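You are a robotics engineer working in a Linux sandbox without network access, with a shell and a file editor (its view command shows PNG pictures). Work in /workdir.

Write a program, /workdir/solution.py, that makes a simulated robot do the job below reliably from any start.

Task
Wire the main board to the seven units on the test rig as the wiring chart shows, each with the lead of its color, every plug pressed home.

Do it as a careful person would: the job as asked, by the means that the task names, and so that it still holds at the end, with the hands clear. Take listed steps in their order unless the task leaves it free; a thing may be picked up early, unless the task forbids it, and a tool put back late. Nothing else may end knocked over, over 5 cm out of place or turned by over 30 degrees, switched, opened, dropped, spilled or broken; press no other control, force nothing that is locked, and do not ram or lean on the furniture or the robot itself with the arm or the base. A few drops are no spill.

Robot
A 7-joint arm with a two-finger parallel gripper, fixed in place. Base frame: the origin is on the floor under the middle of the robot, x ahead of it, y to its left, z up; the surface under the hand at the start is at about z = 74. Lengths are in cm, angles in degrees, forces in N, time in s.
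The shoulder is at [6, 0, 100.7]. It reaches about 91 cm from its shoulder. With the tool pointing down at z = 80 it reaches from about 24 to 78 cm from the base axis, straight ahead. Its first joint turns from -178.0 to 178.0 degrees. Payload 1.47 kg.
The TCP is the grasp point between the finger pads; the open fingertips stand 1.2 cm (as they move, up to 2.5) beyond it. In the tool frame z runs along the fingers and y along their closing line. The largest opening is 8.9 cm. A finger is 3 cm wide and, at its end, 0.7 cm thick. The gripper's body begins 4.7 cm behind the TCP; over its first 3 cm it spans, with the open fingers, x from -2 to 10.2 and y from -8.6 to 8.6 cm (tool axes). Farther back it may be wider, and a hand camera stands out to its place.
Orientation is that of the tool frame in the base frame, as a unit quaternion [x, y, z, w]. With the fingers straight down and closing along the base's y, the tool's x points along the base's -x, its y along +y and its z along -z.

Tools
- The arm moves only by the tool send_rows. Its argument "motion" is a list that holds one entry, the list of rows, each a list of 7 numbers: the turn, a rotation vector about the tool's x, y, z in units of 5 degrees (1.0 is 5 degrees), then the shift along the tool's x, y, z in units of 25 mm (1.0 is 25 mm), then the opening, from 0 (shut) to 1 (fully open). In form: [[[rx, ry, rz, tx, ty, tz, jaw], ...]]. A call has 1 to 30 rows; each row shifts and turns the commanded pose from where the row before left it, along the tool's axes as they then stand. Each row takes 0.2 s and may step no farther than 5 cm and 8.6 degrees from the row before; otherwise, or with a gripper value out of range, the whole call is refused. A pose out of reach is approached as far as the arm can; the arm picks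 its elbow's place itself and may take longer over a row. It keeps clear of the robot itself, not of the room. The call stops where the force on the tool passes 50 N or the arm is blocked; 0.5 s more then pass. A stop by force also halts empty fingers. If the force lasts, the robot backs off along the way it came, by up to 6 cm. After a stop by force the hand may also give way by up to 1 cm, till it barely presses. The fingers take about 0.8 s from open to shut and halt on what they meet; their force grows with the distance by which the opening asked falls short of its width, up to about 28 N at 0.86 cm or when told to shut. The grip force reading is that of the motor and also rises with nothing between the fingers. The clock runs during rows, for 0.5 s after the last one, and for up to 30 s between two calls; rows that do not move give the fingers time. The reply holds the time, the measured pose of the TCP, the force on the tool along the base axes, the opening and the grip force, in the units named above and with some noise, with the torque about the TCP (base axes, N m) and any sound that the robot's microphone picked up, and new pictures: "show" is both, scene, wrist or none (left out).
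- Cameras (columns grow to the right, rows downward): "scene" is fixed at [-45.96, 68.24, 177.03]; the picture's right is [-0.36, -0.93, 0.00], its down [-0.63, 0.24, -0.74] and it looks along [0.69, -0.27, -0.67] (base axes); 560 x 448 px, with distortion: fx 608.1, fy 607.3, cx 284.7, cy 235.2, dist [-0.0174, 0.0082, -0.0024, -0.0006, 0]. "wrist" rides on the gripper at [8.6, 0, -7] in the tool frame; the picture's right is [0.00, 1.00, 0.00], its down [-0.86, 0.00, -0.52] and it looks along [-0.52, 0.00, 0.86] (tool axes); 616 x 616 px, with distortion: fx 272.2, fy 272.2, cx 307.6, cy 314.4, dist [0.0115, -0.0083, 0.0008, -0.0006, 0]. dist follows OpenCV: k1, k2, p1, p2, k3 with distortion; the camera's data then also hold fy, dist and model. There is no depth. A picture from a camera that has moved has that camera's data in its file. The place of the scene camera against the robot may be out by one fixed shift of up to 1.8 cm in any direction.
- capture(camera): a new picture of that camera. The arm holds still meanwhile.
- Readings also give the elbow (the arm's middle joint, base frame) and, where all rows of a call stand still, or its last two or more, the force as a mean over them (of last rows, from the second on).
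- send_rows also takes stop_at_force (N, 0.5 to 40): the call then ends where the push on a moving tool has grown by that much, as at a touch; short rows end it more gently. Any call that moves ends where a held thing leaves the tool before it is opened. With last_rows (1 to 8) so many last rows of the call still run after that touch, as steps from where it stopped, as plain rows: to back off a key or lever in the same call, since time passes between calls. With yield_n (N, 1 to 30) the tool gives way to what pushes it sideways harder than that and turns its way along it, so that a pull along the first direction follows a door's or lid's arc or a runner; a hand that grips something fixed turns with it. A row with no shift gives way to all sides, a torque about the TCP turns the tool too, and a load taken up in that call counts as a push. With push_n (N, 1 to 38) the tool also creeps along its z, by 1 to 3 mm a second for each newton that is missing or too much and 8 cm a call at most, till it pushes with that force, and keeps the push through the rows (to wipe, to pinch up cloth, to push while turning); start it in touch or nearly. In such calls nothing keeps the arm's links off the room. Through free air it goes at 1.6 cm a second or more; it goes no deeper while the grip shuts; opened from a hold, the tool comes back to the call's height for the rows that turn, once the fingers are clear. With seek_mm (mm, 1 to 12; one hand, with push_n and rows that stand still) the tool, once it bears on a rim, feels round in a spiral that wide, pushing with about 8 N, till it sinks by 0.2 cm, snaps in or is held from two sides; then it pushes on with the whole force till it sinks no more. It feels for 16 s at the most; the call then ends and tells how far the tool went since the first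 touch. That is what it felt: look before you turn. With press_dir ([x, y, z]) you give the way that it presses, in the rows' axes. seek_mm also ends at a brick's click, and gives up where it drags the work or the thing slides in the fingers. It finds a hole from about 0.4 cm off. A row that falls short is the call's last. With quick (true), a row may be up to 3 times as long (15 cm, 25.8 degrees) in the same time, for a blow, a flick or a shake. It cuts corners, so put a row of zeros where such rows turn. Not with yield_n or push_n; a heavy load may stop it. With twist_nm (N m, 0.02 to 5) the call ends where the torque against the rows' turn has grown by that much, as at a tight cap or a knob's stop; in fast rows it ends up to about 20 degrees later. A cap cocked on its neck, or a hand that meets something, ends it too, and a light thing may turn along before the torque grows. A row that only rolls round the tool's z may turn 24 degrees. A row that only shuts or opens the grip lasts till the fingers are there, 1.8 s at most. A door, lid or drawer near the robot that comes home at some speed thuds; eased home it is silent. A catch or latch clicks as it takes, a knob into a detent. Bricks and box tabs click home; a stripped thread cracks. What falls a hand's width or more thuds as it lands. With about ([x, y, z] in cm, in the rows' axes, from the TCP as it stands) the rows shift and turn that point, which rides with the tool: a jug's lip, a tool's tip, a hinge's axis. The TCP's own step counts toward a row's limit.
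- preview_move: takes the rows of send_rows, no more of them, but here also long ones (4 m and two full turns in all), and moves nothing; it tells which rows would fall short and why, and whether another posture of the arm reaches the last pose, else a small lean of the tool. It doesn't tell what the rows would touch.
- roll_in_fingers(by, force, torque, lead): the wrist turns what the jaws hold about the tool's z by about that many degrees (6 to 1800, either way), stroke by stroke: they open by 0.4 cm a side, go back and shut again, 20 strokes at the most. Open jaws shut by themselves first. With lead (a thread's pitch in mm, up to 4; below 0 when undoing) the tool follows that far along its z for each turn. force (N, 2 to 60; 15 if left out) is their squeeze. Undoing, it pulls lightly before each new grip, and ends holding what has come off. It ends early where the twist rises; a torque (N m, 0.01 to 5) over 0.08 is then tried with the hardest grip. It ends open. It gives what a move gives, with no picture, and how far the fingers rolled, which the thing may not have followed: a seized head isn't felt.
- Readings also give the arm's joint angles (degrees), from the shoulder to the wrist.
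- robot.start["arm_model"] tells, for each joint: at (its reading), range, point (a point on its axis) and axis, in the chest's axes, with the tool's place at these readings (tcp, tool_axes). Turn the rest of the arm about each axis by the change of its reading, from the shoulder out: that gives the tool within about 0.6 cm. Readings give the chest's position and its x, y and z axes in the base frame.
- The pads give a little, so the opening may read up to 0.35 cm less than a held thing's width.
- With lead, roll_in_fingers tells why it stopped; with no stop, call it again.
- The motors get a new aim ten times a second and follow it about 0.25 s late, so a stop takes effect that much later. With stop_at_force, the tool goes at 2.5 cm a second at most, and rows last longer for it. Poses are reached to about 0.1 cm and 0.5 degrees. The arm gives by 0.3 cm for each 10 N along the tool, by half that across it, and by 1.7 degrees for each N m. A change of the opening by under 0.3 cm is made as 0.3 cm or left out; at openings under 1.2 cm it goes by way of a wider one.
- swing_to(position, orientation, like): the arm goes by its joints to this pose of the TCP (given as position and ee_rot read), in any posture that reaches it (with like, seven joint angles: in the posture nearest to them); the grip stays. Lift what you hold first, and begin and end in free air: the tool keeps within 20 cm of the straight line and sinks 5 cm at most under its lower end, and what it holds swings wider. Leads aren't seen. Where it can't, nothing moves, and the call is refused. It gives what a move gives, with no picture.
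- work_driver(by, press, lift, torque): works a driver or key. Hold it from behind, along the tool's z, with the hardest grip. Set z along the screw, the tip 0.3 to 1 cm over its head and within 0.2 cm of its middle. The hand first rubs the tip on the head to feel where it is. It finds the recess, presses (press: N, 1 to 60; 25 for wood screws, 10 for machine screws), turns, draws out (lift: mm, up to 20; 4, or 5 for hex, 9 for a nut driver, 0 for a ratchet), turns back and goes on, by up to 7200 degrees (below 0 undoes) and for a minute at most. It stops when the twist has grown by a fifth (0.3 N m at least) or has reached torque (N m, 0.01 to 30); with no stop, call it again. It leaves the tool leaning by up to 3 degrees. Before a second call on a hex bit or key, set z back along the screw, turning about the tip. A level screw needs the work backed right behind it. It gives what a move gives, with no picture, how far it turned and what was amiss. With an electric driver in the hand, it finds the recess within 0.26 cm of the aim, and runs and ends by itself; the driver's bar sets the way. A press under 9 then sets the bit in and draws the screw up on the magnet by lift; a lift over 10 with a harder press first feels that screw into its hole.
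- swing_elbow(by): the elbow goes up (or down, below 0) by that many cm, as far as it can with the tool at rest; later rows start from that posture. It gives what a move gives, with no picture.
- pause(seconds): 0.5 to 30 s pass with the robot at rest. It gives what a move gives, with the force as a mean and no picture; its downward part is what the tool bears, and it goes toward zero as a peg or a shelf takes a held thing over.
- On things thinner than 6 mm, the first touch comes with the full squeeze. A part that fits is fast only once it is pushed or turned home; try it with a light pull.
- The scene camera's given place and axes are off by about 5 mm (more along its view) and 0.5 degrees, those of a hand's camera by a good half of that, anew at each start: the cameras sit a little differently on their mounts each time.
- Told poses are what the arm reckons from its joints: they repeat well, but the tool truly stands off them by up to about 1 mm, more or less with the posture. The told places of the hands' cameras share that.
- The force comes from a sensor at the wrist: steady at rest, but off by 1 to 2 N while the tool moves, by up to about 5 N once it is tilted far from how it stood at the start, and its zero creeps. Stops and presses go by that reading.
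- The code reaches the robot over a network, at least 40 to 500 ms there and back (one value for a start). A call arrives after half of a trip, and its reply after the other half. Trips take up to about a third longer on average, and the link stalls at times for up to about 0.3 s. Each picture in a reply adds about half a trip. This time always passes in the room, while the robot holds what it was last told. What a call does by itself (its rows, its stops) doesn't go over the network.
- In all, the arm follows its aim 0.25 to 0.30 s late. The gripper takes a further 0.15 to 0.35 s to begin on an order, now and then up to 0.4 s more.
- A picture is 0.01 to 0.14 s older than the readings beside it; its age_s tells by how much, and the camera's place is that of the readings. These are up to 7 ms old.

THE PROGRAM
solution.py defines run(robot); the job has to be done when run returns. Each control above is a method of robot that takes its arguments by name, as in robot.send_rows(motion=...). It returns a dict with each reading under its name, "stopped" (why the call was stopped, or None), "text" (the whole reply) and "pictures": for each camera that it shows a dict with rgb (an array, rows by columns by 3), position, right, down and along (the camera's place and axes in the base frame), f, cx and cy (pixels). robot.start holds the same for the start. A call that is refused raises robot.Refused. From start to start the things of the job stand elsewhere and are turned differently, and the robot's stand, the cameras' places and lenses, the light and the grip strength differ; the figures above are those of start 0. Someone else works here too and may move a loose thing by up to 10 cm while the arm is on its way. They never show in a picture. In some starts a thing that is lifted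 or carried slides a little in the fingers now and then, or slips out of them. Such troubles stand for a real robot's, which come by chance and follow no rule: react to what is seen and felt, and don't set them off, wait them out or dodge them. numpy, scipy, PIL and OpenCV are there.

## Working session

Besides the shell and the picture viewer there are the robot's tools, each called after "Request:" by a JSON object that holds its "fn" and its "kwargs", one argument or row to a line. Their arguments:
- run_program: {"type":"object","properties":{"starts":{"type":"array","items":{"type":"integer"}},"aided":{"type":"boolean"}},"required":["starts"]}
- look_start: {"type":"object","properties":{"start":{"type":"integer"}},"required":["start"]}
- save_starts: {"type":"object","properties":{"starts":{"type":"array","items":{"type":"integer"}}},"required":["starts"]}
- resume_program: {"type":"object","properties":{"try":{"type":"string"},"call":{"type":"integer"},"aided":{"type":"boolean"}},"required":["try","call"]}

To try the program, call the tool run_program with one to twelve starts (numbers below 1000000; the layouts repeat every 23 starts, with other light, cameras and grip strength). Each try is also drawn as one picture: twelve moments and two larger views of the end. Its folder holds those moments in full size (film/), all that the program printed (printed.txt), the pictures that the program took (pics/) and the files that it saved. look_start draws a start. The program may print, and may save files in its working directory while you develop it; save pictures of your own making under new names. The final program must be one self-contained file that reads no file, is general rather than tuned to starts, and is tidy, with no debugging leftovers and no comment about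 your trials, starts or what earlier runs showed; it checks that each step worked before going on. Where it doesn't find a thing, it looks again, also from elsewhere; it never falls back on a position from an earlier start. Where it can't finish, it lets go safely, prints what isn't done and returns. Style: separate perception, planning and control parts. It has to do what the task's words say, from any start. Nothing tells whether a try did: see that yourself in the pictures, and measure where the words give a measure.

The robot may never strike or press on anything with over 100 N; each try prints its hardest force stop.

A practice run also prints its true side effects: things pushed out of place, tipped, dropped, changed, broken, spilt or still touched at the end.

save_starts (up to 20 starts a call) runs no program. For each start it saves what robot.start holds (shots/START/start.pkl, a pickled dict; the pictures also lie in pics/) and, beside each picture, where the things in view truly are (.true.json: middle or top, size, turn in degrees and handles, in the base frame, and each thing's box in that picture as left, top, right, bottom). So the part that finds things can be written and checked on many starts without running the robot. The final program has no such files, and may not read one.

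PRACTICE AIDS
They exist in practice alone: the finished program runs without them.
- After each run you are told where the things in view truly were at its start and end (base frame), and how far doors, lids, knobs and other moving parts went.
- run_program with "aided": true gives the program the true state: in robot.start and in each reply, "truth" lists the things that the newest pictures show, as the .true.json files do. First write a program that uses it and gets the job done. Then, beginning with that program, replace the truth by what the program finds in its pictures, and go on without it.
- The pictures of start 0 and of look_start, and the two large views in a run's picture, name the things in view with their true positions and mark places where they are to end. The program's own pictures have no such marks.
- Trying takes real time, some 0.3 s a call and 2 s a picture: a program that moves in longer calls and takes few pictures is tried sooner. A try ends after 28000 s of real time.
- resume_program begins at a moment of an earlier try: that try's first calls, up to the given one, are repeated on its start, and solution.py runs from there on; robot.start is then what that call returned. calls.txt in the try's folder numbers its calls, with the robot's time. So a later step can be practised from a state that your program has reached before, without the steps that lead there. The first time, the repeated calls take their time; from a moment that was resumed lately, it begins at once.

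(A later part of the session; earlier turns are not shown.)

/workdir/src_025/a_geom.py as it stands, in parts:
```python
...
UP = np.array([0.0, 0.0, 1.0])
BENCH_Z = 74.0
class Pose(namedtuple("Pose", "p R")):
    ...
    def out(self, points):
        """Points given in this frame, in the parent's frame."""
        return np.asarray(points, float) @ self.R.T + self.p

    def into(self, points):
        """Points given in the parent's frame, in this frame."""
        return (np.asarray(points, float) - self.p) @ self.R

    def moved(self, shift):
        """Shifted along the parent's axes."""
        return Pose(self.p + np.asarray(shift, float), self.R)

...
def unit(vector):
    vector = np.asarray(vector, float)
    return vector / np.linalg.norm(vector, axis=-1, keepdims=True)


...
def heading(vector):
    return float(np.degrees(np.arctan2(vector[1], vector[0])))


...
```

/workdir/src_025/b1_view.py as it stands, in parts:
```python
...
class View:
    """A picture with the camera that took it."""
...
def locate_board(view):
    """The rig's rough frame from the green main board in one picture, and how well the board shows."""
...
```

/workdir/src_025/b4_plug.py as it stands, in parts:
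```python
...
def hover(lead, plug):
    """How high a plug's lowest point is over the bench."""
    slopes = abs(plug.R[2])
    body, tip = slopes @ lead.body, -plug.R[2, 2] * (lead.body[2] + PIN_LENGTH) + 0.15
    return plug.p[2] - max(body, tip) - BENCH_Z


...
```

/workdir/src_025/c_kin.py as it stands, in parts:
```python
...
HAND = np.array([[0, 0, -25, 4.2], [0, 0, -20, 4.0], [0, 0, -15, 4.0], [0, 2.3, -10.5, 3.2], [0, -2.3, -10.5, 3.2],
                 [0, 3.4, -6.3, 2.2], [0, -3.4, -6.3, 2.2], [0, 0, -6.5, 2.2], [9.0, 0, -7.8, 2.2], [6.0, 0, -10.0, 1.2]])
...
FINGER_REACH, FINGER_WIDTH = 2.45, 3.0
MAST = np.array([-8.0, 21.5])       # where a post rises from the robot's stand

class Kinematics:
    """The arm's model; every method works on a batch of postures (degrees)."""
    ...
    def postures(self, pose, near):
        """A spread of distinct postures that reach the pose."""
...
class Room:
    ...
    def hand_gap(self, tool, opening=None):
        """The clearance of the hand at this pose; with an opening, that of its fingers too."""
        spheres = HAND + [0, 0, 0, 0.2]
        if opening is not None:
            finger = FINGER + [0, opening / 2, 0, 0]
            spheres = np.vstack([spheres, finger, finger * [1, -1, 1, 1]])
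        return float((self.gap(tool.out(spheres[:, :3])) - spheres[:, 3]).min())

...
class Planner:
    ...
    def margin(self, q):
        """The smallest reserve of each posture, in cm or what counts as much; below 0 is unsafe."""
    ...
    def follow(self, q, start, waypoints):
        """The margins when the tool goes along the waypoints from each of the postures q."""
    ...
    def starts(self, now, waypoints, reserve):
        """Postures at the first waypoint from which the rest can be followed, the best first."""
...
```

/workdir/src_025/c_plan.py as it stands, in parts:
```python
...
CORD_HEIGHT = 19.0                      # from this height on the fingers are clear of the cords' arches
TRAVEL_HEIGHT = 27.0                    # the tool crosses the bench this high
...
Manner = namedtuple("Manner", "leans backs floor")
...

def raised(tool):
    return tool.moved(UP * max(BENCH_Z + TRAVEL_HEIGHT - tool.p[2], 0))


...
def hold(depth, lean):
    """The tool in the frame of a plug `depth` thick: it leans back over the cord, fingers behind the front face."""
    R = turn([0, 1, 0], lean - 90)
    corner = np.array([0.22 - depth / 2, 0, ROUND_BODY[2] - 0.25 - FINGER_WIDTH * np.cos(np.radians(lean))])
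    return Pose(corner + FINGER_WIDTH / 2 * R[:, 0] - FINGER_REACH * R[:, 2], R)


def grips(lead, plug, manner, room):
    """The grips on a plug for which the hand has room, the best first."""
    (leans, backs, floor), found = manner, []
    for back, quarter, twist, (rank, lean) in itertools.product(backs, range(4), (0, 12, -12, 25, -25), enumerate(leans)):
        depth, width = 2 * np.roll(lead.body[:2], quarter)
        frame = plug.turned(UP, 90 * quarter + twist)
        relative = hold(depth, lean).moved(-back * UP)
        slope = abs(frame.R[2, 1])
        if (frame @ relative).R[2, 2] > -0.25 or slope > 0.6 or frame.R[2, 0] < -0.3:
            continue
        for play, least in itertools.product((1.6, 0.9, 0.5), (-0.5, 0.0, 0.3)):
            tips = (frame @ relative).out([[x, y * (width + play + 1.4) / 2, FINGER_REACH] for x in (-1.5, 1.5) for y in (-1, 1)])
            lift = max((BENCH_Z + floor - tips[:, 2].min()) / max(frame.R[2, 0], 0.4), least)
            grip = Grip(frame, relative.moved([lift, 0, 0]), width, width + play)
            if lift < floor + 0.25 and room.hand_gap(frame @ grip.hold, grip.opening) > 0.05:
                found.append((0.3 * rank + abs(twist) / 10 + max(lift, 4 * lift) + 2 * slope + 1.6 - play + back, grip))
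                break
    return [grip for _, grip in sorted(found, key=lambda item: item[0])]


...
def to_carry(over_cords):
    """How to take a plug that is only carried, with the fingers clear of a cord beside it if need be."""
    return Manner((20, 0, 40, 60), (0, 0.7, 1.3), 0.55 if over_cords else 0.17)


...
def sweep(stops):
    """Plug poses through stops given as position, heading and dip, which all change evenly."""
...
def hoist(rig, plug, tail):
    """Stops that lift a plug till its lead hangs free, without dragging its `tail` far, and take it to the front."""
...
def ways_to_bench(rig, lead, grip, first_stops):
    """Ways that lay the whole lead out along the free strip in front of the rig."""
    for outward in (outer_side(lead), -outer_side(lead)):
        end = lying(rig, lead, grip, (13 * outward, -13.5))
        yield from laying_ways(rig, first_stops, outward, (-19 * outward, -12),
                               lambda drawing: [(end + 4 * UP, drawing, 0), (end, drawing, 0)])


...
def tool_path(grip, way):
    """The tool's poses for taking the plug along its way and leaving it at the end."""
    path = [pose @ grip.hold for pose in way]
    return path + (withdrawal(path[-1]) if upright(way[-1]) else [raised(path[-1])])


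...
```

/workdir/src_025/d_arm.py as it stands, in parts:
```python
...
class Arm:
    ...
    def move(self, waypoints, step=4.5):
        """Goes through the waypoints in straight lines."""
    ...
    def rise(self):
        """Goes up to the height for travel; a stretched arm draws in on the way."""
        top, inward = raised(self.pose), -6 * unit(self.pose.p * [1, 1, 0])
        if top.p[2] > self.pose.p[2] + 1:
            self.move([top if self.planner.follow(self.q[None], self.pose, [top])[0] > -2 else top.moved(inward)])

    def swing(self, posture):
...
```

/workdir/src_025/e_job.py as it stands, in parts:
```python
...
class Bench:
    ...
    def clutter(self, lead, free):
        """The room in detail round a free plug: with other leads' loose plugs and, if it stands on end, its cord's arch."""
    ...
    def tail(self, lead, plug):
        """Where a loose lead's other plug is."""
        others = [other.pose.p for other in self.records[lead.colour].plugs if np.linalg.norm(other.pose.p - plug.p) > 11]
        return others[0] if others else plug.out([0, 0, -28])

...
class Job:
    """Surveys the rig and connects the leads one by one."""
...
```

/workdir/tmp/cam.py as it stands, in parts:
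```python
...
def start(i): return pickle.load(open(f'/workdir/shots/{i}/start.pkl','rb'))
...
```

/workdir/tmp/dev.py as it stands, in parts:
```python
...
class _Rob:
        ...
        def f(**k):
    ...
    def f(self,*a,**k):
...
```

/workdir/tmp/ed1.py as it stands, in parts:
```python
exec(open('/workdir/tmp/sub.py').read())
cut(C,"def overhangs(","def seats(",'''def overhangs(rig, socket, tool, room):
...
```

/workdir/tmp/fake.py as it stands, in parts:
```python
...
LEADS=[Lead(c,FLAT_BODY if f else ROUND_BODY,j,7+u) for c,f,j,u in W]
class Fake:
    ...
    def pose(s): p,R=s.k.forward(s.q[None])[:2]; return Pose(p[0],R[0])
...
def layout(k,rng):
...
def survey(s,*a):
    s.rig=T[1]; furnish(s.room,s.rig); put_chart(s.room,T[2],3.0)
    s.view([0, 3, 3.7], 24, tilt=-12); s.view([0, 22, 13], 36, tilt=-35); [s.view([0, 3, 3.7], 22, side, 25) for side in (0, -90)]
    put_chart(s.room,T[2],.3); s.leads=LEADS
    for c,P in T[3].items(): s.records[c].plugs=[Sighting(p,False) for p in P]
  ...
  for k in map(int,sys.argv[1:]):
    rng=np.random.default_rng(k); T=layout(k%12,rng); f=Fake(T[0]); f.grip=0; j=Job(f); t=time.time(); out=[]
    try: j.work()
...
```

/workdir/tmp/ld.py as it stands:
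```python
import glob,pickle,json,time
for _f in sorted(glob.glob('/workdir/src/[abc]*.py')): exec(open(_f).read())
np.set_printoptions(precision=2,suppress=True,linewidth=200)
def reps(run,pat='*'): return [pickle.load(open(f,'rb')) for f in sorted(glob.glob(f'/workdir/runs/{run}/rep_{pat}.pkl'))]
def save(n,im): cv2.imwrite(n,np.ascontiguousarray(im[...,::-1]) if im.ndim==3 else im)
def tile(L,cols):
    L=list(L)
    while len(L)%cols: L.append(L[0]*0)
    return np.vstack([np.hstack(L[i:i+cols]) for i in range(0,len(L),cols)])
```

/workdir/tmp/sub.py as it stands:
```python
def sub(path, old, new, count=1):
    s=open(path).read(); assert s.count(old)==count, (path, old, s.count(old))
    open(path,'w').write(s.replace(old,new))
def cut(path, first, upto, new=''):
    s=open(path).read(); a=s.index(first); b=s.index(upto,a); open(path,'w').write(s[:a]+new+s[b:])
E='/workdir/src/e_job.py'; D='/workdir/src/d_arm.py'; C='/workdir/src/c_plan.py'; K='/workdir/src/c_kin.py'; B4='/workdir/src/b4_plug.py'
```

View /workdir/tmp/a.png

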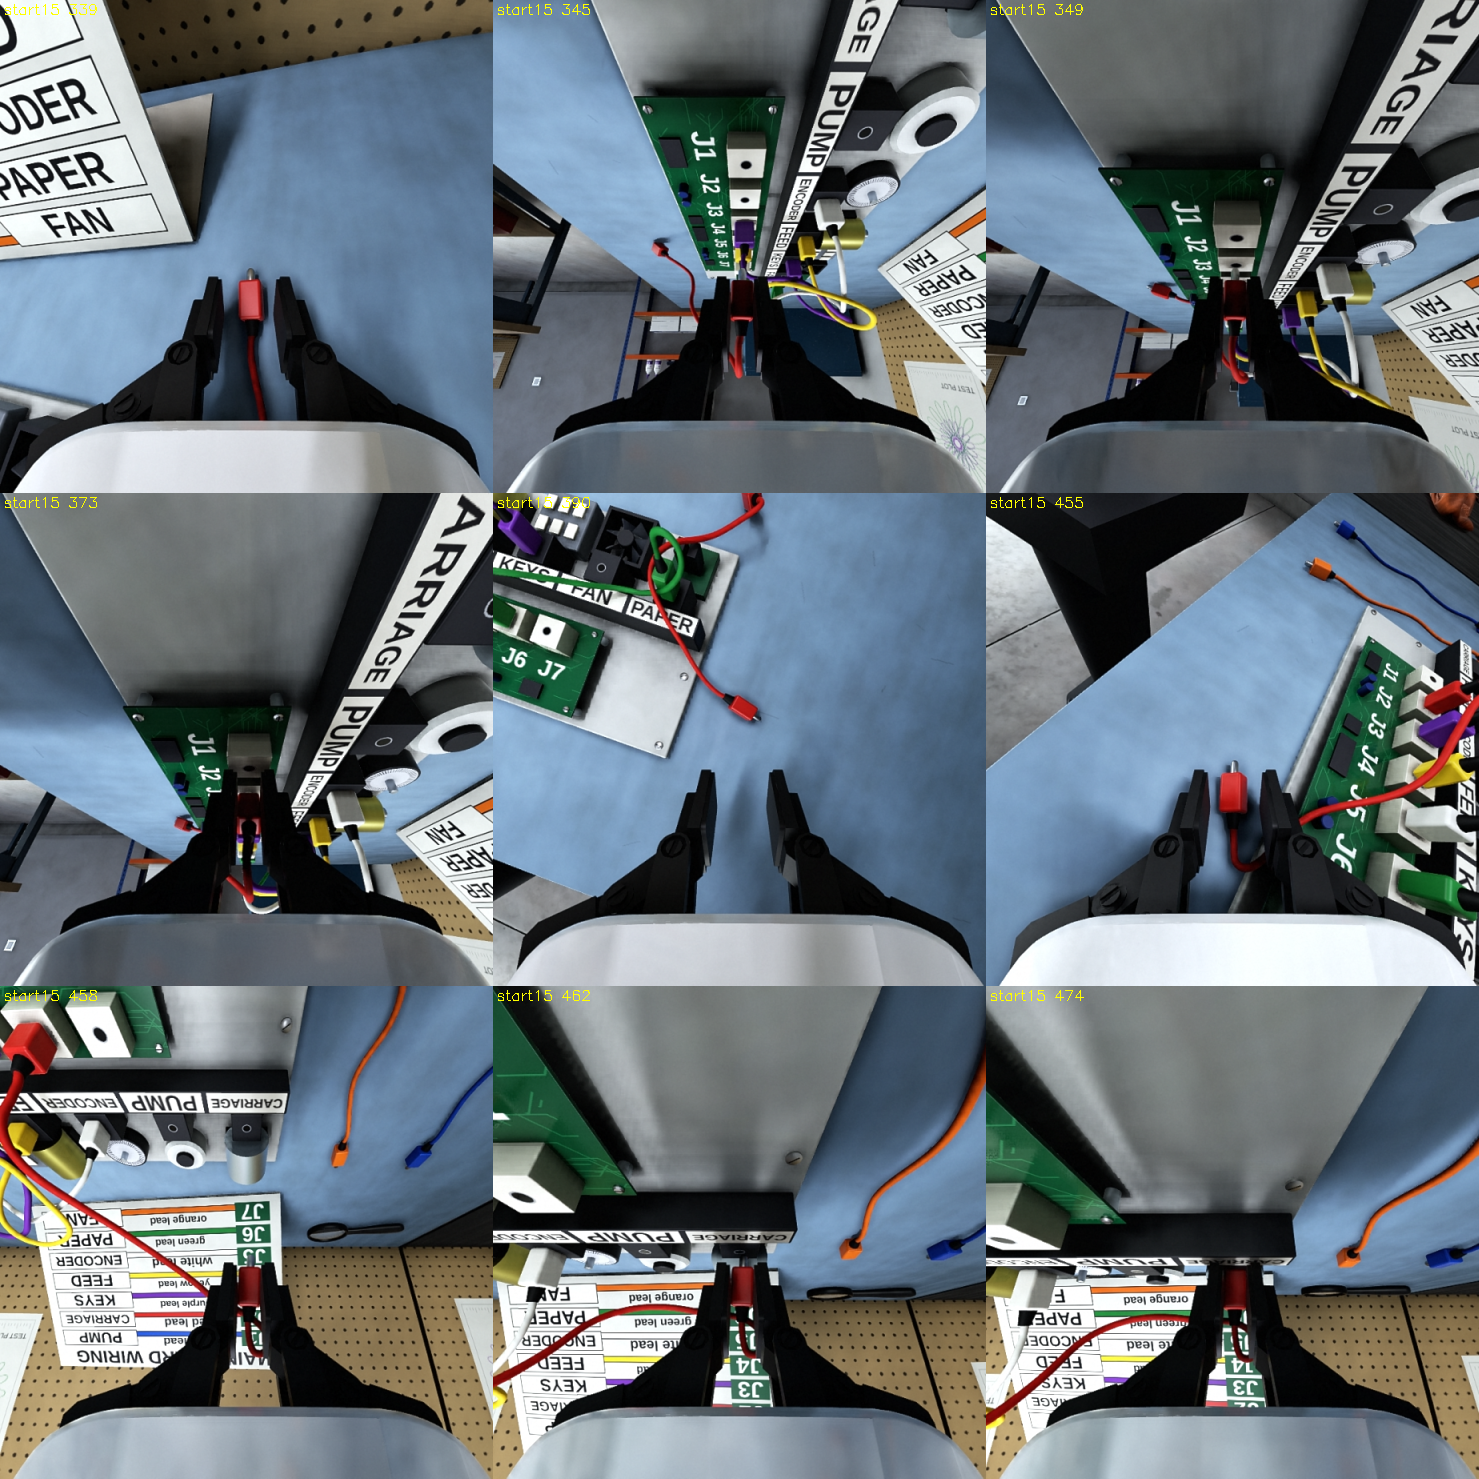

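Request:
{"fn": "save_starts", "kwargs": {
  "starts": [12,13,14,15,16,17,18,19,20,21,22]
}}

```text
shots/12: start.pkl, pics/000_scene.true.json, pics/000_wrist.true.json
shots/13: start.pkl, pics/000_scene.true.json, pics/000_wrist.true.json
shots/14: start.pkl, pics/000_scene.true.json, pics/000_wrist.true.json
shots/15: start.pkl, pics/000_scene.true.json, pics/000_wrist.true.json
shots/16: start.pkl, pics/000_scene.true.json, pics/000_wrist.true.json
shots/17: start.pkl, pics/000_scene.true.json, pics/000_wrist.true.json
shots/18: start.pkl, pics/000_scene.true.json, pics/000_wrist.true.json
shots/19: start.pkl, pics/000_scene.true.json, pics/000_wrist.true.json
shots/20: start.pkl, pics/000_scene.true.json, pics/000_wrist.true.json
shots/21: start.pkl, pics/000_scene.true.json, pics/000_wrist.true.json
shots/22: start.pkl, pics/000_scene.true.json, pics/000_wrist.true.json
```

```bash
cd /workdir && sed -i 's/layout(k%12,rng)/layout(k%23,rng)/' tmp/fake.py; grep -n "" runs/025_start15/calls.txt | sed -n '/87[0-9]\.[0-9]/p' | cut -c1-260 | tail -12
```

```text
516:516 873.0 s send_rows
517:517 874.4 s send_rows
518:518 875.8 s send_rows
519:519 877.2 s send_rows
520:520 878.2 s send_rows
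521:521 878.2 s capture
522:522 879.3 s send_rows
1169:1169 1873.1 s send_rows
1170:1170 1873.2 s capture
1171:1171 1875.1 s send_rows
1172:1172 1875.2 s capture
1173:1173 1878.3 s preview_move
```

```bash
cd /workdir && cat > tmp/t107.py <<'E'
import sys; KS=[int(a) for a in sys.argv[1:]]; sys.argv=sys.argv[:1]
exec(open('/workdir/tmp/fake.py').read().split("if __name__")[0])
for k in KS:
    rng=np.random.default_rng(k); T=layout(k,rng); f=Fake(T[0]); f.grip=0; j=Job(f); out=[]; b=j.bench; b.survey(); pl=j.arm.planner
    lead=LEADS[2]
    for P in T[3]['purple']:
        P=P.moved(-UP*hover(lead,P)); print(k,'plug',P.p,round(heading(P.R[:,2])),'r',np.linalg.norm(P.p[:2]).round(1))
        for g in grips(lead,P,Manner((68,56,50,40,20,0,-20,-40),(0,),.17),b.clutter(lead,P)):
            if g.width<1.5 or abs(g.plug.R[2,1])>.05: continue
            tool=g.plug@g.hold; q=pl.kinematics.postures(tool,f.q); m=pl.margin(q).max() if len(q) else None
            s=[len(pl.starts(f.q,[tool.moved(8*UP),tool],r)) for r in (1.5,.4,-1)]
            s2=[len(pl.starts(f.q,[raised(tool),tool.moved(8*UP),tool],r)) for r in (1.5,.4,-1)]
            st=hoist(b.rig,g.plug,b.tail(lead,g.plug))
            s3=[len(pl.starts(f.q,[tool]+[p@g.hold for p in sweep(st)],r)) for r in (1.5,.4,-1)]
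            s4=[[len(pl.starts(f.q,[tool]+tool_path(g,w),r)) for r in (.4,)][0] for w in ways_to_bench(b.rig,lead,g,st)]
            print('   lean %.0f'%np.degrees(np.arctan2(g.hold.R[2,2],-g.hold.R[0,2])),len(q),m and round(m,1),'q4',q[:,3].max().round() if len(q) else '',s,s2,s3,s4)
E
python tmp/t107.py 17 19 22
```

```text
17 plug [ 36.3 -62.7  74.6] 177 r 72.4
   lean 68 0 None q4  [0, 0, 0] [0, 0, 0] [0, 0, 0] [0, 0, 0]
   lean 56 0 None q4  [0, 0, 0] [0, 0, 0] [0, 0, 0] [0, 0, 0]
   lean 50 0 None q4  [0, 0, 0] [0, 0, 0] [0, 0, 0] [0, 0, 0]
   lean 40 0 None q4  [0, 0, 0] [0, 0, 0] [0, 0, 0] [0, 0, 0]
   lean 20 0 None q4  [0, 0, 0] [0, 0, 0] [0, 0, 0] [0, 0, 0]
   lean 0 11 7.6 q4 55.0 [11, 11, 11] [0, 0, 0] [0, 0, 0] [0, 0, 0]
17 plug [ 64.6 -58.7  74.6] 8 r 87.3
   lean 68 0 None q4  [0, 0, 0] [0, 0, 0] [0, 0, 0] [0, 0, 0]
   lean 56 0 None q4  [0, 0, 0] [0, 0, 0] [0, 0, 0] [0, 0, 0]
   lean 50 0 None q4  [0, 0, 0] [0, 0, 0] [0, 0, 0] [0, 0, 0]
   lean 40 0 None q4  [0, 0, 0] [0, 0, 0] [0, 0, 0] [0, 0, 0]
   lean 20 0 None q4  [0, 0, 0] [0, 0, 0] [0, 0, 0] [0, 0, 0]
   lean 0 0 None q4  [0, 0, 0] [0, 0, 0] [0, 0, 0] [0, 0, 0]
19 plug [ 37.  -64.   74.6] -158 r 73.9
   lean 68 0 None q4  [0, 0, 0] [0, 0, 0] [0, 0, 0] [0, 0, 0]
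   lean 56 0 None q4  [0, 0, 0] [0, 0, 0] [0, 0, 0] [0, 0, 0]
   lean 50 0 None q4  [0, 0, 0] [0, 0, 0] [0, 0, 0] [0, 0, 0]
   lean 40 0 None q4  [0, 0, 0] [0, 0, 0] [0, 0, 0] [0, 0, 0]
   lean 20 7 -0.0 q4 25.0 [0, 0, 0] [0, 0, 0] [0, 0, 0] [0, 0, 0]
   lean 0 14 5.3 q4 46.0 [10, 10, 10] [0, 0, 0] [0, 0, 0] [0, 0, 0]
19 plug [ 64.2 -55.3  74.6] 9 r 84.7
   lean 68 21 5.1 q4 52.0 [12, 16, 20] [12, 14, 18] [14, 17, 20] [12, 0, 0]
   lean 56 21 6.5 q4 52.0 [17, 17, 19] [17, 17, 18] [0, 0, 0] [0, 0, 0]
   lean 50 19 6.2 q4 50.0 [17, 17, 19] [14, 14, 16] [0, 0, 0] [0, 0, 0]
   lean 40 18 4.2 q4 42.0 [14, 14, 15] [0, 0, 0] [0, 0, 0] [0, 0, 0]
   lean 20 0 None q4  [0, 0, 0] [0, 0, 0] [0, 0, 0] [0, 0, 0]
   lean 0 0 None q4  [0, 0, 0] [0, 0, 0] [0, 0, 0] [0, 0, 0]
22 plug [ 39.4 -63.   74.6] -160 r 74.3
   lean 68 0 None q4  [0, 0, 0] [0, 0, 0] [0, 0, 0] [0, 0, 0]
   lean 56 0 None q4  [0, 0, 0] [0, 0, 0] [0, 0, 0] [0, 0, 0]
   lean 50 0 None q4  [0, 0, 0] [0, 0, 0] [0, 0, 0] [0, 0, 0]
   lean 40 0 None q4  [0, 0, 0] [0, 0, 0] [0, 0, 0] [0, 0, 0]
   lean 20 0 None q4  [0, 0, 0] [0, 0, 0] [0, 0, 0] [0, 0, 0]
   lean 0 16 4.8 q4 44.0 [12, 12, 12] [0, 0, 0] [0, 0, 0] [0, 0, 0]
22 plug [ 67.5 -57.6  74.6] 1 r 88.7
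   lean 68 24 3.1 q4 40.0 [11, 15, 20] [11, 15, 19] [12, 17, 21] [11, 0, 0]
   lean 56 23 3.0 q4 37.0 [18, 19, 21] [13, 14, 15] [0, 0, 0] [0, 0, 0]
   lean 50 13 0.6 q4 27.0 [0, 6, 15] [0, 0, 0] [0, 0, 0] [0, 0, 0]
   lean 40 0 None q4  [0, 0, 0] [0, 0, 0] [0, 0, 0] [0, 0, 0]
   lean 20 0 None q4  [0, 0, 0] [0, 0, 0] [0, 0, 0] [0, 0, 0]
   lean 0 0 None q4  [0, 0, 0] [0, 0, 0] [0, 0, 0] [0, 0, 0]
```

```bash
cd /workdir && python - <<'E'
exec(open('/workdir/tmp/t10.py').read())
for k in range(23):
    st=pickle.load(open(f'/workdir/shots/{k}/start.pkl','rb')); K=Kinematics(st); P=K.points
    v=View(st['pictures']['scene']); rig,_=locate_board(v)
    t=json.load(open(glob.glob(f'/workdir/shots/{k}/pics/*scene*.true.json')[0])); t=t if isinstance(t,list) else t.get('things',t)
    d={}
    for x in t:
        if x['name'].endswith(' plug'): d.setdefault(x['name'][:3],[]).append(np.linalg.norm(np.array(x['centre'][:2])-P[1,:2]))
    far=max(d,key=lambda c:min(d[c]))
    print(k,P[1],'wrist in tool',K.tool.into(P[5]),'links',np.linalg.norm(P[3]-P[1]).round(1),np.linalg.norm(P[5]-P[3]).round(1),'rig',rig.p[:2].round(),far,np.round(d[far]))
E
```

```text
0 [  6.   -0.  100.7] wrist in tool [  5.01  -5.71 -24.67] links 29.8 35.1 rig [53. 24.] yel [62. 85.]
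1 [  6.     0.01 100.7 ] wrist in tool [  6.74  -3.51 -24.68] links 29.8 35.1 rig [ 44. -14.] pur [63. 82.]
2 [  5.98  -0.01 100.68] wrist in tool [  5.63  -5.11 -24.68] links 29.8 35.1 rig [ 44. -11.] pur [55. 76.]
3 [  5.99   0.   100.69] wrist in tool [  5.59   5.15 -24.68] links 29.8 35.1 rig [ 55. -15.] red [69. 79.]
4 [  5.99   0.   100.68] wrist in tool [  5.74  -4.99 -24.68] links 29.8 35.1 rig [ 48. -17.] pur [64. 80.]
5 [  6.02   0.   100.7 ] wrist in tool [  5.97   4.69 -24.68] links 29.8 35.1 rig [ 55. -17.] pur [67. 84.]
6 [  6.    -0.02 100.7 ] wrist in tool [  6.    -4.66 -24.67] links 29.8 35.1 rig [ 48. -14.] pur [66. 82.]
7 [  6.01  -0.01 100.69] wrist in tool [  6.14  -4.48 -24.68] links 29.8 35.1 rig [54. -9.] pur [61. 79.]
8 [  5.99   0.   100.7 ] wrist in tool [  6.5    3.94 -24.67] links 29.8 35.1 rig [ 54. -18.] pur [66. 86.]
9 [  6.01  -0.   100.7 ] wrist in tool [  4.04  -6.44 -24.67] links 29.8 35.1 rig [53. 27.] pur [67. 86.]
10 [  5.99  -0.03 100.71] wrist in tool [  4.04   6.45 -24.68] links 29.8 35.1 rig [ 44. -18.] pur [62. 85.]
11 [  6.    0.  100.7] wrist in tool [  6.28   4.29 -24.68] links 29.8 35.1 rig [ 58. -10.] red [61. 82.]
12 [  6.     0.   100.69] wrist in tool [  3.92   6.51 -24.67] links 29.8 35.1 rig [ 47. -25.] pur [68. 86.]
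13 [  6.     0.01 100.67] wrist in tool [  6.39   4.11 -24.68] links 29.8 35.1 rig [ 48. -20.] pur [64. 81.]
14 [  6.01   0.   100.7 ] wrist in tool [  6.13  -4.5  -24.68] links 29.8 35.1 rig [ 49. -16.] pur [59. 75.]
15 [  5.99   0.   100.7 ] wrist in tool [  7.01   2.94 -24.68] links 29.8 35.1 rig [ 49. -19.] red [64. 78.]
16 [  5.99  -0.02 100.69] wrist in tool [  5.5   -5.24 -24.69] links 29.8 35.1 rig [ 54. -10.] pur [65. 80.]
17 [  6.     0.01 100.68] wrist in tool [  6.23  -4.35 -24.69] links 29.8 35.1 rig [ 49. -20.] pur [70. 83.]
18 [  6.    -0.01 100.7 ] wrist in tool [  4.11   6.39 -24.68] links 29.8 35.1 rig [ 44. -14.] pur [61. 79.]
19 [  5.99  -0.01 100.7 ] wrist in tool [  3.76   6.6  -24.68] links 29.8 35.1 rig [ 50. -20.] pur [71. 80.]
20 [  5.99  -0.01 100.7 ] wrist in tool [  7.2    2.43 -24.68] links 29.8 35.1 rig [ 48. -14.] pur [62. 86.]
21 [  6.     0.   100.71] wrist in tool [  6.24  -4.33 -24.67] links 29.8 35.1 rig [ 44. -14.] pur [61. 82.]
22 [  6.01  -0.01 100.7 ] wrist in tool [  6.52  -3.9  -24.69] links 29.8 35.1 rig [ 44. -20.] pur [71. 84.]
```

```bash
cd /workdir && (python tmp/fake.py 0 1 2 3 4 5 6 7 8 9 10 11 > tmp/base_a.txt 2>&1 & python tmp/fake.py 12 13 14 15 16 18 20 21 > tmp/base_b.txt 2>&1 & sleep 5; python - <<'E'
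exec(open('/workdir/tmp/sub.py').read())
sub(C,'''def raised(tool):
    return tool.moved(UP * max(BENCH_Z + TRAVEL_HEIGHT - tool.p[2], 0))
''','''def overreach(tool):
    """The level shift by which the wrist is farther from the shoulder than a slightly bent arm reaches."""
    wrist = tool.out(HAND[0, :3]) - SHOULDER
    reach = 61 + 7 * np.linalg.norm(np.cross(unit(wrist), tool.R[:, 2]))
    return unit(wrist * [1, 1, 0]) * max(np.hypot(*wrist[:2]) - np.sqrt(max(reach ** 2 - wrist[2] ** 2, 0)), 0)


def drawn_in(tool):
    """A pose high over the bench, brought within reach."""
    return tool.moved(-overreach(tool)) if tool.p[2] > BENCH_Z + CORD_HEIGHT + 3 else tool


def raised(tool):
    return drawn_in(tool.moved(UP * max(BENCH_Z + TRAVEL_HEIGHT - tool.p[2], 0)))
''')
sub(C,"path = [pose @ grip.hold for pose in way]","path = [drawn_in(pose @ grip.hold) for pose in way]")
sub(C,"return Manner((20, 0, 40, 60), (0","return Manner((20, 0, 40, 60, 70), (0")
sub(C,"            if lift < floor + 0.25 and room","            if lift < floor + 0.25 and np.linalg.norm(overreach(frame @ grip.hold)) < 4.5 and room")
sub(C,'''            if lift < floor + 0.25 and np.linalg.norm(overreach(frame @ grip.hold)) < 4.5 and room.hand_gap(frame @ grip.hold, grip.opening) > 0.05:
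''','''            tool = frame @ grip.hold
            if lift < floor + 0.25 and np.linalg.norm(overreach(tool)) < 4.5 and room.hand_gap(tool, grip.opening) > 0.05:
''')
sub(K,'''MAST = np''','''SHOULDER = np.array([6.0, 0.0, 100.7])
MAST = np''')
sub(D,'''        """Goes up to the height for travel; a stretched arm draws in on the way."""
        top, inward = raised(self.pose), -6 * unit(self.pose.p * [1, 1, 0])
        if top.p[2] > self.pose.p[2] + 1:
            self.move([top if self.planner.follow(self.q[None], self.pose, [top])[0] > -2 else top.moved(inward)])
''','''        """Goes up to the height for travel; a stretched arm draws in on the way."""
        top, inward = raised(self.pose), -6 * unit(self.pose.p * [1, 1, 0])
        if top.p[2] > self.pose.p[2] + 1:
            self.move([top if self.planner.follow(self.q[None], self.pose, [top])[0] > -2 else top.moved(inward)])
''')
E
wait); cut -c1-230 tmp/base_a.txt tmp/base_b.txt | sed 's/\[.*//'
```

```text
0 seated 14 sim 1011 real 24 swings 44 q4 167 whiA:68/0 whiB:50/-180 greA:68/0 greB:48/-90 purA:68/-180 purB:58/-90 yelA:62/-120 yelB:56/-90 redA:62/-180 redB:53/-120 bluA:68/-180 bluB:54/-90 oraA:68/0 oraB:68/-60 
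1 seated 14 sim 1009 real 26 swings 48 q4 157 whiA:62/0 whiB:59/-180 greA:68/0 greB:59/-180 purA:68/-180 purB:56/-90 yelA:68/-90 yelB:62/-90 redA:68/-180 redB:52/-60 bluA:68/-180 bluB:50/-60 oraA:68/0 oraB:52/-90 
2 seated 14 sim 1029 real 27 swings 56 q4 159 whiA:68/0 whiB:53/-90 greA:68/0 greB:62/-180 purA:68/-180 purB:65/0 yelA:56/-120 yelB:58/-90 redA:62/-180 redB:55/-60 bluA:68/-180 bluB:58/-90 oraA:68/0 oraB:50/-90 
white lead: the arm finds no way on with the plug
red lead: the arm finds no pose from which to look
3 seated 14 sim 1050 real 30 swings 52 q4 166 whiA:53/0 whiB:50/-180 greA:68/0 greB:57/-180 purA:68/-180 purB:54/-90 yelA:68/-60 yelB:53/-90 redA:65/-180 redB:53/-90 bluA:68/-180 bluB:60/-90 oraA:68/0 oraB:61/-90 
4 seated 14 sim 1051 real 32 swings 47 q4 156 whiA:68/0 whiB:59/-90 greA:68/0 greB:55/-180 purA:68/-180 purB:56/-90 yelR:40/0 yelA:62/-60 yelB:56/-90 redA:68/-180 redB:58/-90 bluA:68/-180 bluB:53/-90 oraA:68/0 oraB:53/-90 
5 seated 14 sim 1015 real 26 swings 48 q4 164 whiA:56/0 whiB:56/-90 greA:68/0 greB:61/-180 purA:68/-180 purB:65/-180 yelA:68/-90 yelB:53/-90 redA:68/-180 redB:55/-90 bluA:68/-180 bluB:56/-90 oraA:68/0 oraB:68/-60 
6 seated 14 sim 1048 real 29 swings 56 q4 152 whiA:56/0 whiB:53/-180 greA:68/0 greB:61/-90 purA:68/-180 purB:66/0 yelA:62/-120 yelB:53/-90 redA:68/-180 redB:61/-60 bluA:68/-180 bluB:62/-120 oraA:56/0 oraB:52/-90 
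7 seated 14 sim 1030 real 28 swings 53 q4 167 whiA:62/0 whiB:53/-180 greA:68/0 greB:56/-90 purA:68/-180 purB:67/0 yelA:62/-120 yelB:54/-90 redA:68/-180 redB:47/-60 bluA:68/-180 bluB:59/-60 oraA:68/0 oraB:53/-90 
8 seated 14 sim 1108 real 36 swings 61 q4 162 whiA:56/0 whiB:62/-180 greR:20/-180 greA:62/0 greB:53/-180 purA:68/-180 purB:69/-180 yelA:68/-90 yelB:53/-90 redA:68/-180 redB:20/-63 redB:54/-60 bluA:68/-180 bluB:55/-90 oraA:68/0 ora
9 seated 14 sim 1014 real 25 swings 48 q4 163 whiA:62/0 whiB:53/-180 greA:68/0 greB:62/-180 purA:68/-180 purB:54/-90 yelA:62/-120 yelB:53/-90 redA:68/-180 redB:47/-60 bluA:68/-180 bluB:50/-60 oraA:68/0 oraB:51/-90 
10 seated 14 sim 1047 real 26 swings 53 q4 160 whiA:50/0 whiB:53/-180 greA:68/0 greB:53/-90 purA:68/-180 purB:64/0 yelA:62/-120 yelB:47/-90 redA:68/-180 redB:60/-90 bluA:68/-180 bluB:51/-90 oraA:68/0 oraB:54/-90 
11 seated 14 sim 1041 real 27 swings 53 q4 164 whiA:68/0 whiB:63/-90 greA:68/0 greB:57/-180 purA:68/-180 purB:55/-90 yelA:68/-90 yelB:53/-90 redA:50/-180 redB:20/-117 redB:62/-90 bluA:68/-180 bluB:63/-90 oraA:68/0 oraB:61/-90 
12 seated 14 sim 1030 real 29 swings 50 q4 172 whiA:68/0 whiB:58/-180 greA:62/0 greB:56/-180 purA:68/-180 purB:66/-180 yelA:50/-60 yelB:59/-90 redA:68/-180 redB:54/-90 bluA:62/-180 bluB:59/-90 oraA:68/0 oraB:62/-90 
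13 seated 14 sim 1036 real 29 swings 56 q4 162 whiA:68/0 whiB:63/-180 greA:62/0 greB:57/-90 purA:68/-180 purB:53/-90 yelA:62/-120 yelB:47/-90 redA:68/-180 redB:59/-60 bluA:68/-180 bluB:61/-90 oraA:68/0 oraB:47/-90 
14 seated 14 sim 1037 real 28 swings 51 q4 165 whiA:68/0 whiB:55/-90 greA:68/0 greB:50/-180 purA:68/-180 purB:68/0 yelA:68/-120 yelB:53/-90 redA:68/-180 redB:53/-90 bluA:68/-180 bluB:58/-90 oraA:68/0 oraB:57/-60 
15 seated 14 sim 1029 real 29 swings 50 q4 157 whiA:62/0 whiB:55/-90 greA:68/0 greB:51/-180 purA:68/-180 purB:53/-90 yelA:62/-120 yelB:53/-90 redA:56/-180 redB:56/-150 bluA:68/-180 bluB:54/-90 oraA:68/0 oraB:53/-60 
16 seated 14 sim 1013 real 27 swings 49 q4 161 whiA:68/0 whiB:50/-180 greA:68/0 greB:54/-90 purA:68/-180 purB:64/0 yelA:62/-120 yelB:62/-90 redA:68/-180 redB:58/-60 bluA:68/-180 bluB:54/-90 oraA:68/0 oraB:53/-90 
yellow lead: the arm fell short of its aim
18 seated 14 sim 1055 real 31 swings 56 q4 163 whiA:56/0 whiB:53/-180 greA:62/0 greB:53/-90 purA:68/-180 purB:68/0 yelA:68/-120 yelB:59/-90 redA:68/-180 redB:59/-60 bluA:68/-180 bluB:62/-120 oraA:62/0 oraB:53/-90 
20 seated 14 sim 1036 real 27 swings 51 q4 152 whiA:62/0 whiB:55/-90 greA:68/0 greB:57/-180 purA:68/-180 purB:47/-90 yelA:56/-60 yelB:53/-90 redA:68/-180 redB:56/-90 bluA:68/-180 bluB:58/-90 oraA:68/0 oraB:55/-90 
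21 seated 14 sim 1061 real 31 swings 57 q4 157 whiA:62/0 whiB:55/-90 greA:62/0 greB:55/-180 purA:68/-180 purB:60/-90 yelA:62/-120 yelB:54/-90 redA:68/-180 redB:56/-90 bluA:68/-180 bluB:51/-90 oraA:68/0 oraB:20/-117 oraB:57/-90 
```

```bash
cd /workdir && ls && wc -l src/*.py && cat mk.sh && diff -r src src_025
```

```text
__pycache__
mk.sh
pics
runs
shots
solution.py
src
src_013
src_015
src_018
src_021
src_022
src_024
src_025
start0
tmp
  115 src/a_geom.py
  108 src/b1_view.py
  108 src/b2_rig.py
   83 src/b3_chart.py
  293 src/b4_plug.py
  199 src/c_kin.py
  327 src/c_plan.py
  160 src/d_arm.py
  568 src/e_job.py
 1961 total
#!/bin/bash
# usage: mk.sh [dev]
cd /workdir; cat src/[a-e]*.py > solution.py; [ -n "$1" ] && cat tmp/$1.py >> solution.py; python -m py_compile solution.py && wc -l solution.py
diff -r src/c_kin.py src_025/c_kin.py
11d10
< SHOULDER = np.array([6.0, 0.0, 100.7])
diff -r src/c_plan.py src_025/c_plan.py
31,42d30
< def overreach(tool):
<     """The level shift by which the wrist is farther from the shoulder than a slightly bent arm reaches."""
<     wrist = tool.out(HAND[0, :3]) - SHOULDER
<     reach = 61 + 7 * np.linalg.norm(np.cross(unit(wrist), tool.R[:, 2]))
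<     return unit(wrist * [1, 1, 0]) * max(np.hypot(*wrist[:2]) - np.sqrt(max(reach ** 2 - wrist[2] ** 2, 0)), 0)
< 
< 
< def drawn_in(tool):
<     """A pose high over the bench, brought within reach."""
<     return tool.moved(-overreach(tool)) if tool.p[2] > BENCH_Z + CORD_HEIGHT + 3 else tool
< 
< 
44c32
<     return drawn_in(tool.moved(UP * max(BENCH_Z + TRAVEL_HEIGHT - tool.p[2], 0)))
---
>     return tool.moved(UP * max(BENCH_Z + TRAVEL_HEIGHT - tool.p[2], 0))
75,76c63
<             tool = frame @ grip.hold
<             if lift < floor + 0.25 and np.linalg.norm(overreach(tool)) < 4.5 and room.hand_gap(tool, grip.opening) > 0.05:
---
>             if lift < floor + 0.25 and room.hand_gap(frame @ grip.hold, grip.opening) > 0.05:
98c85
<     return Manner((20, 0, 40, 60, 70), (0, 0.7, 1.3), 0.55 if over_cords else 0.17)
---
>     return Manner((20, 0, 40, 60), (0, 0.7, 1.3), 0.55 if over_cords else 0.17)
284c271
<     path = [drawn_in(pose @ grip.hold) for pose in way]
---
>     path = [pose @ grip.hold for pose in way]
```

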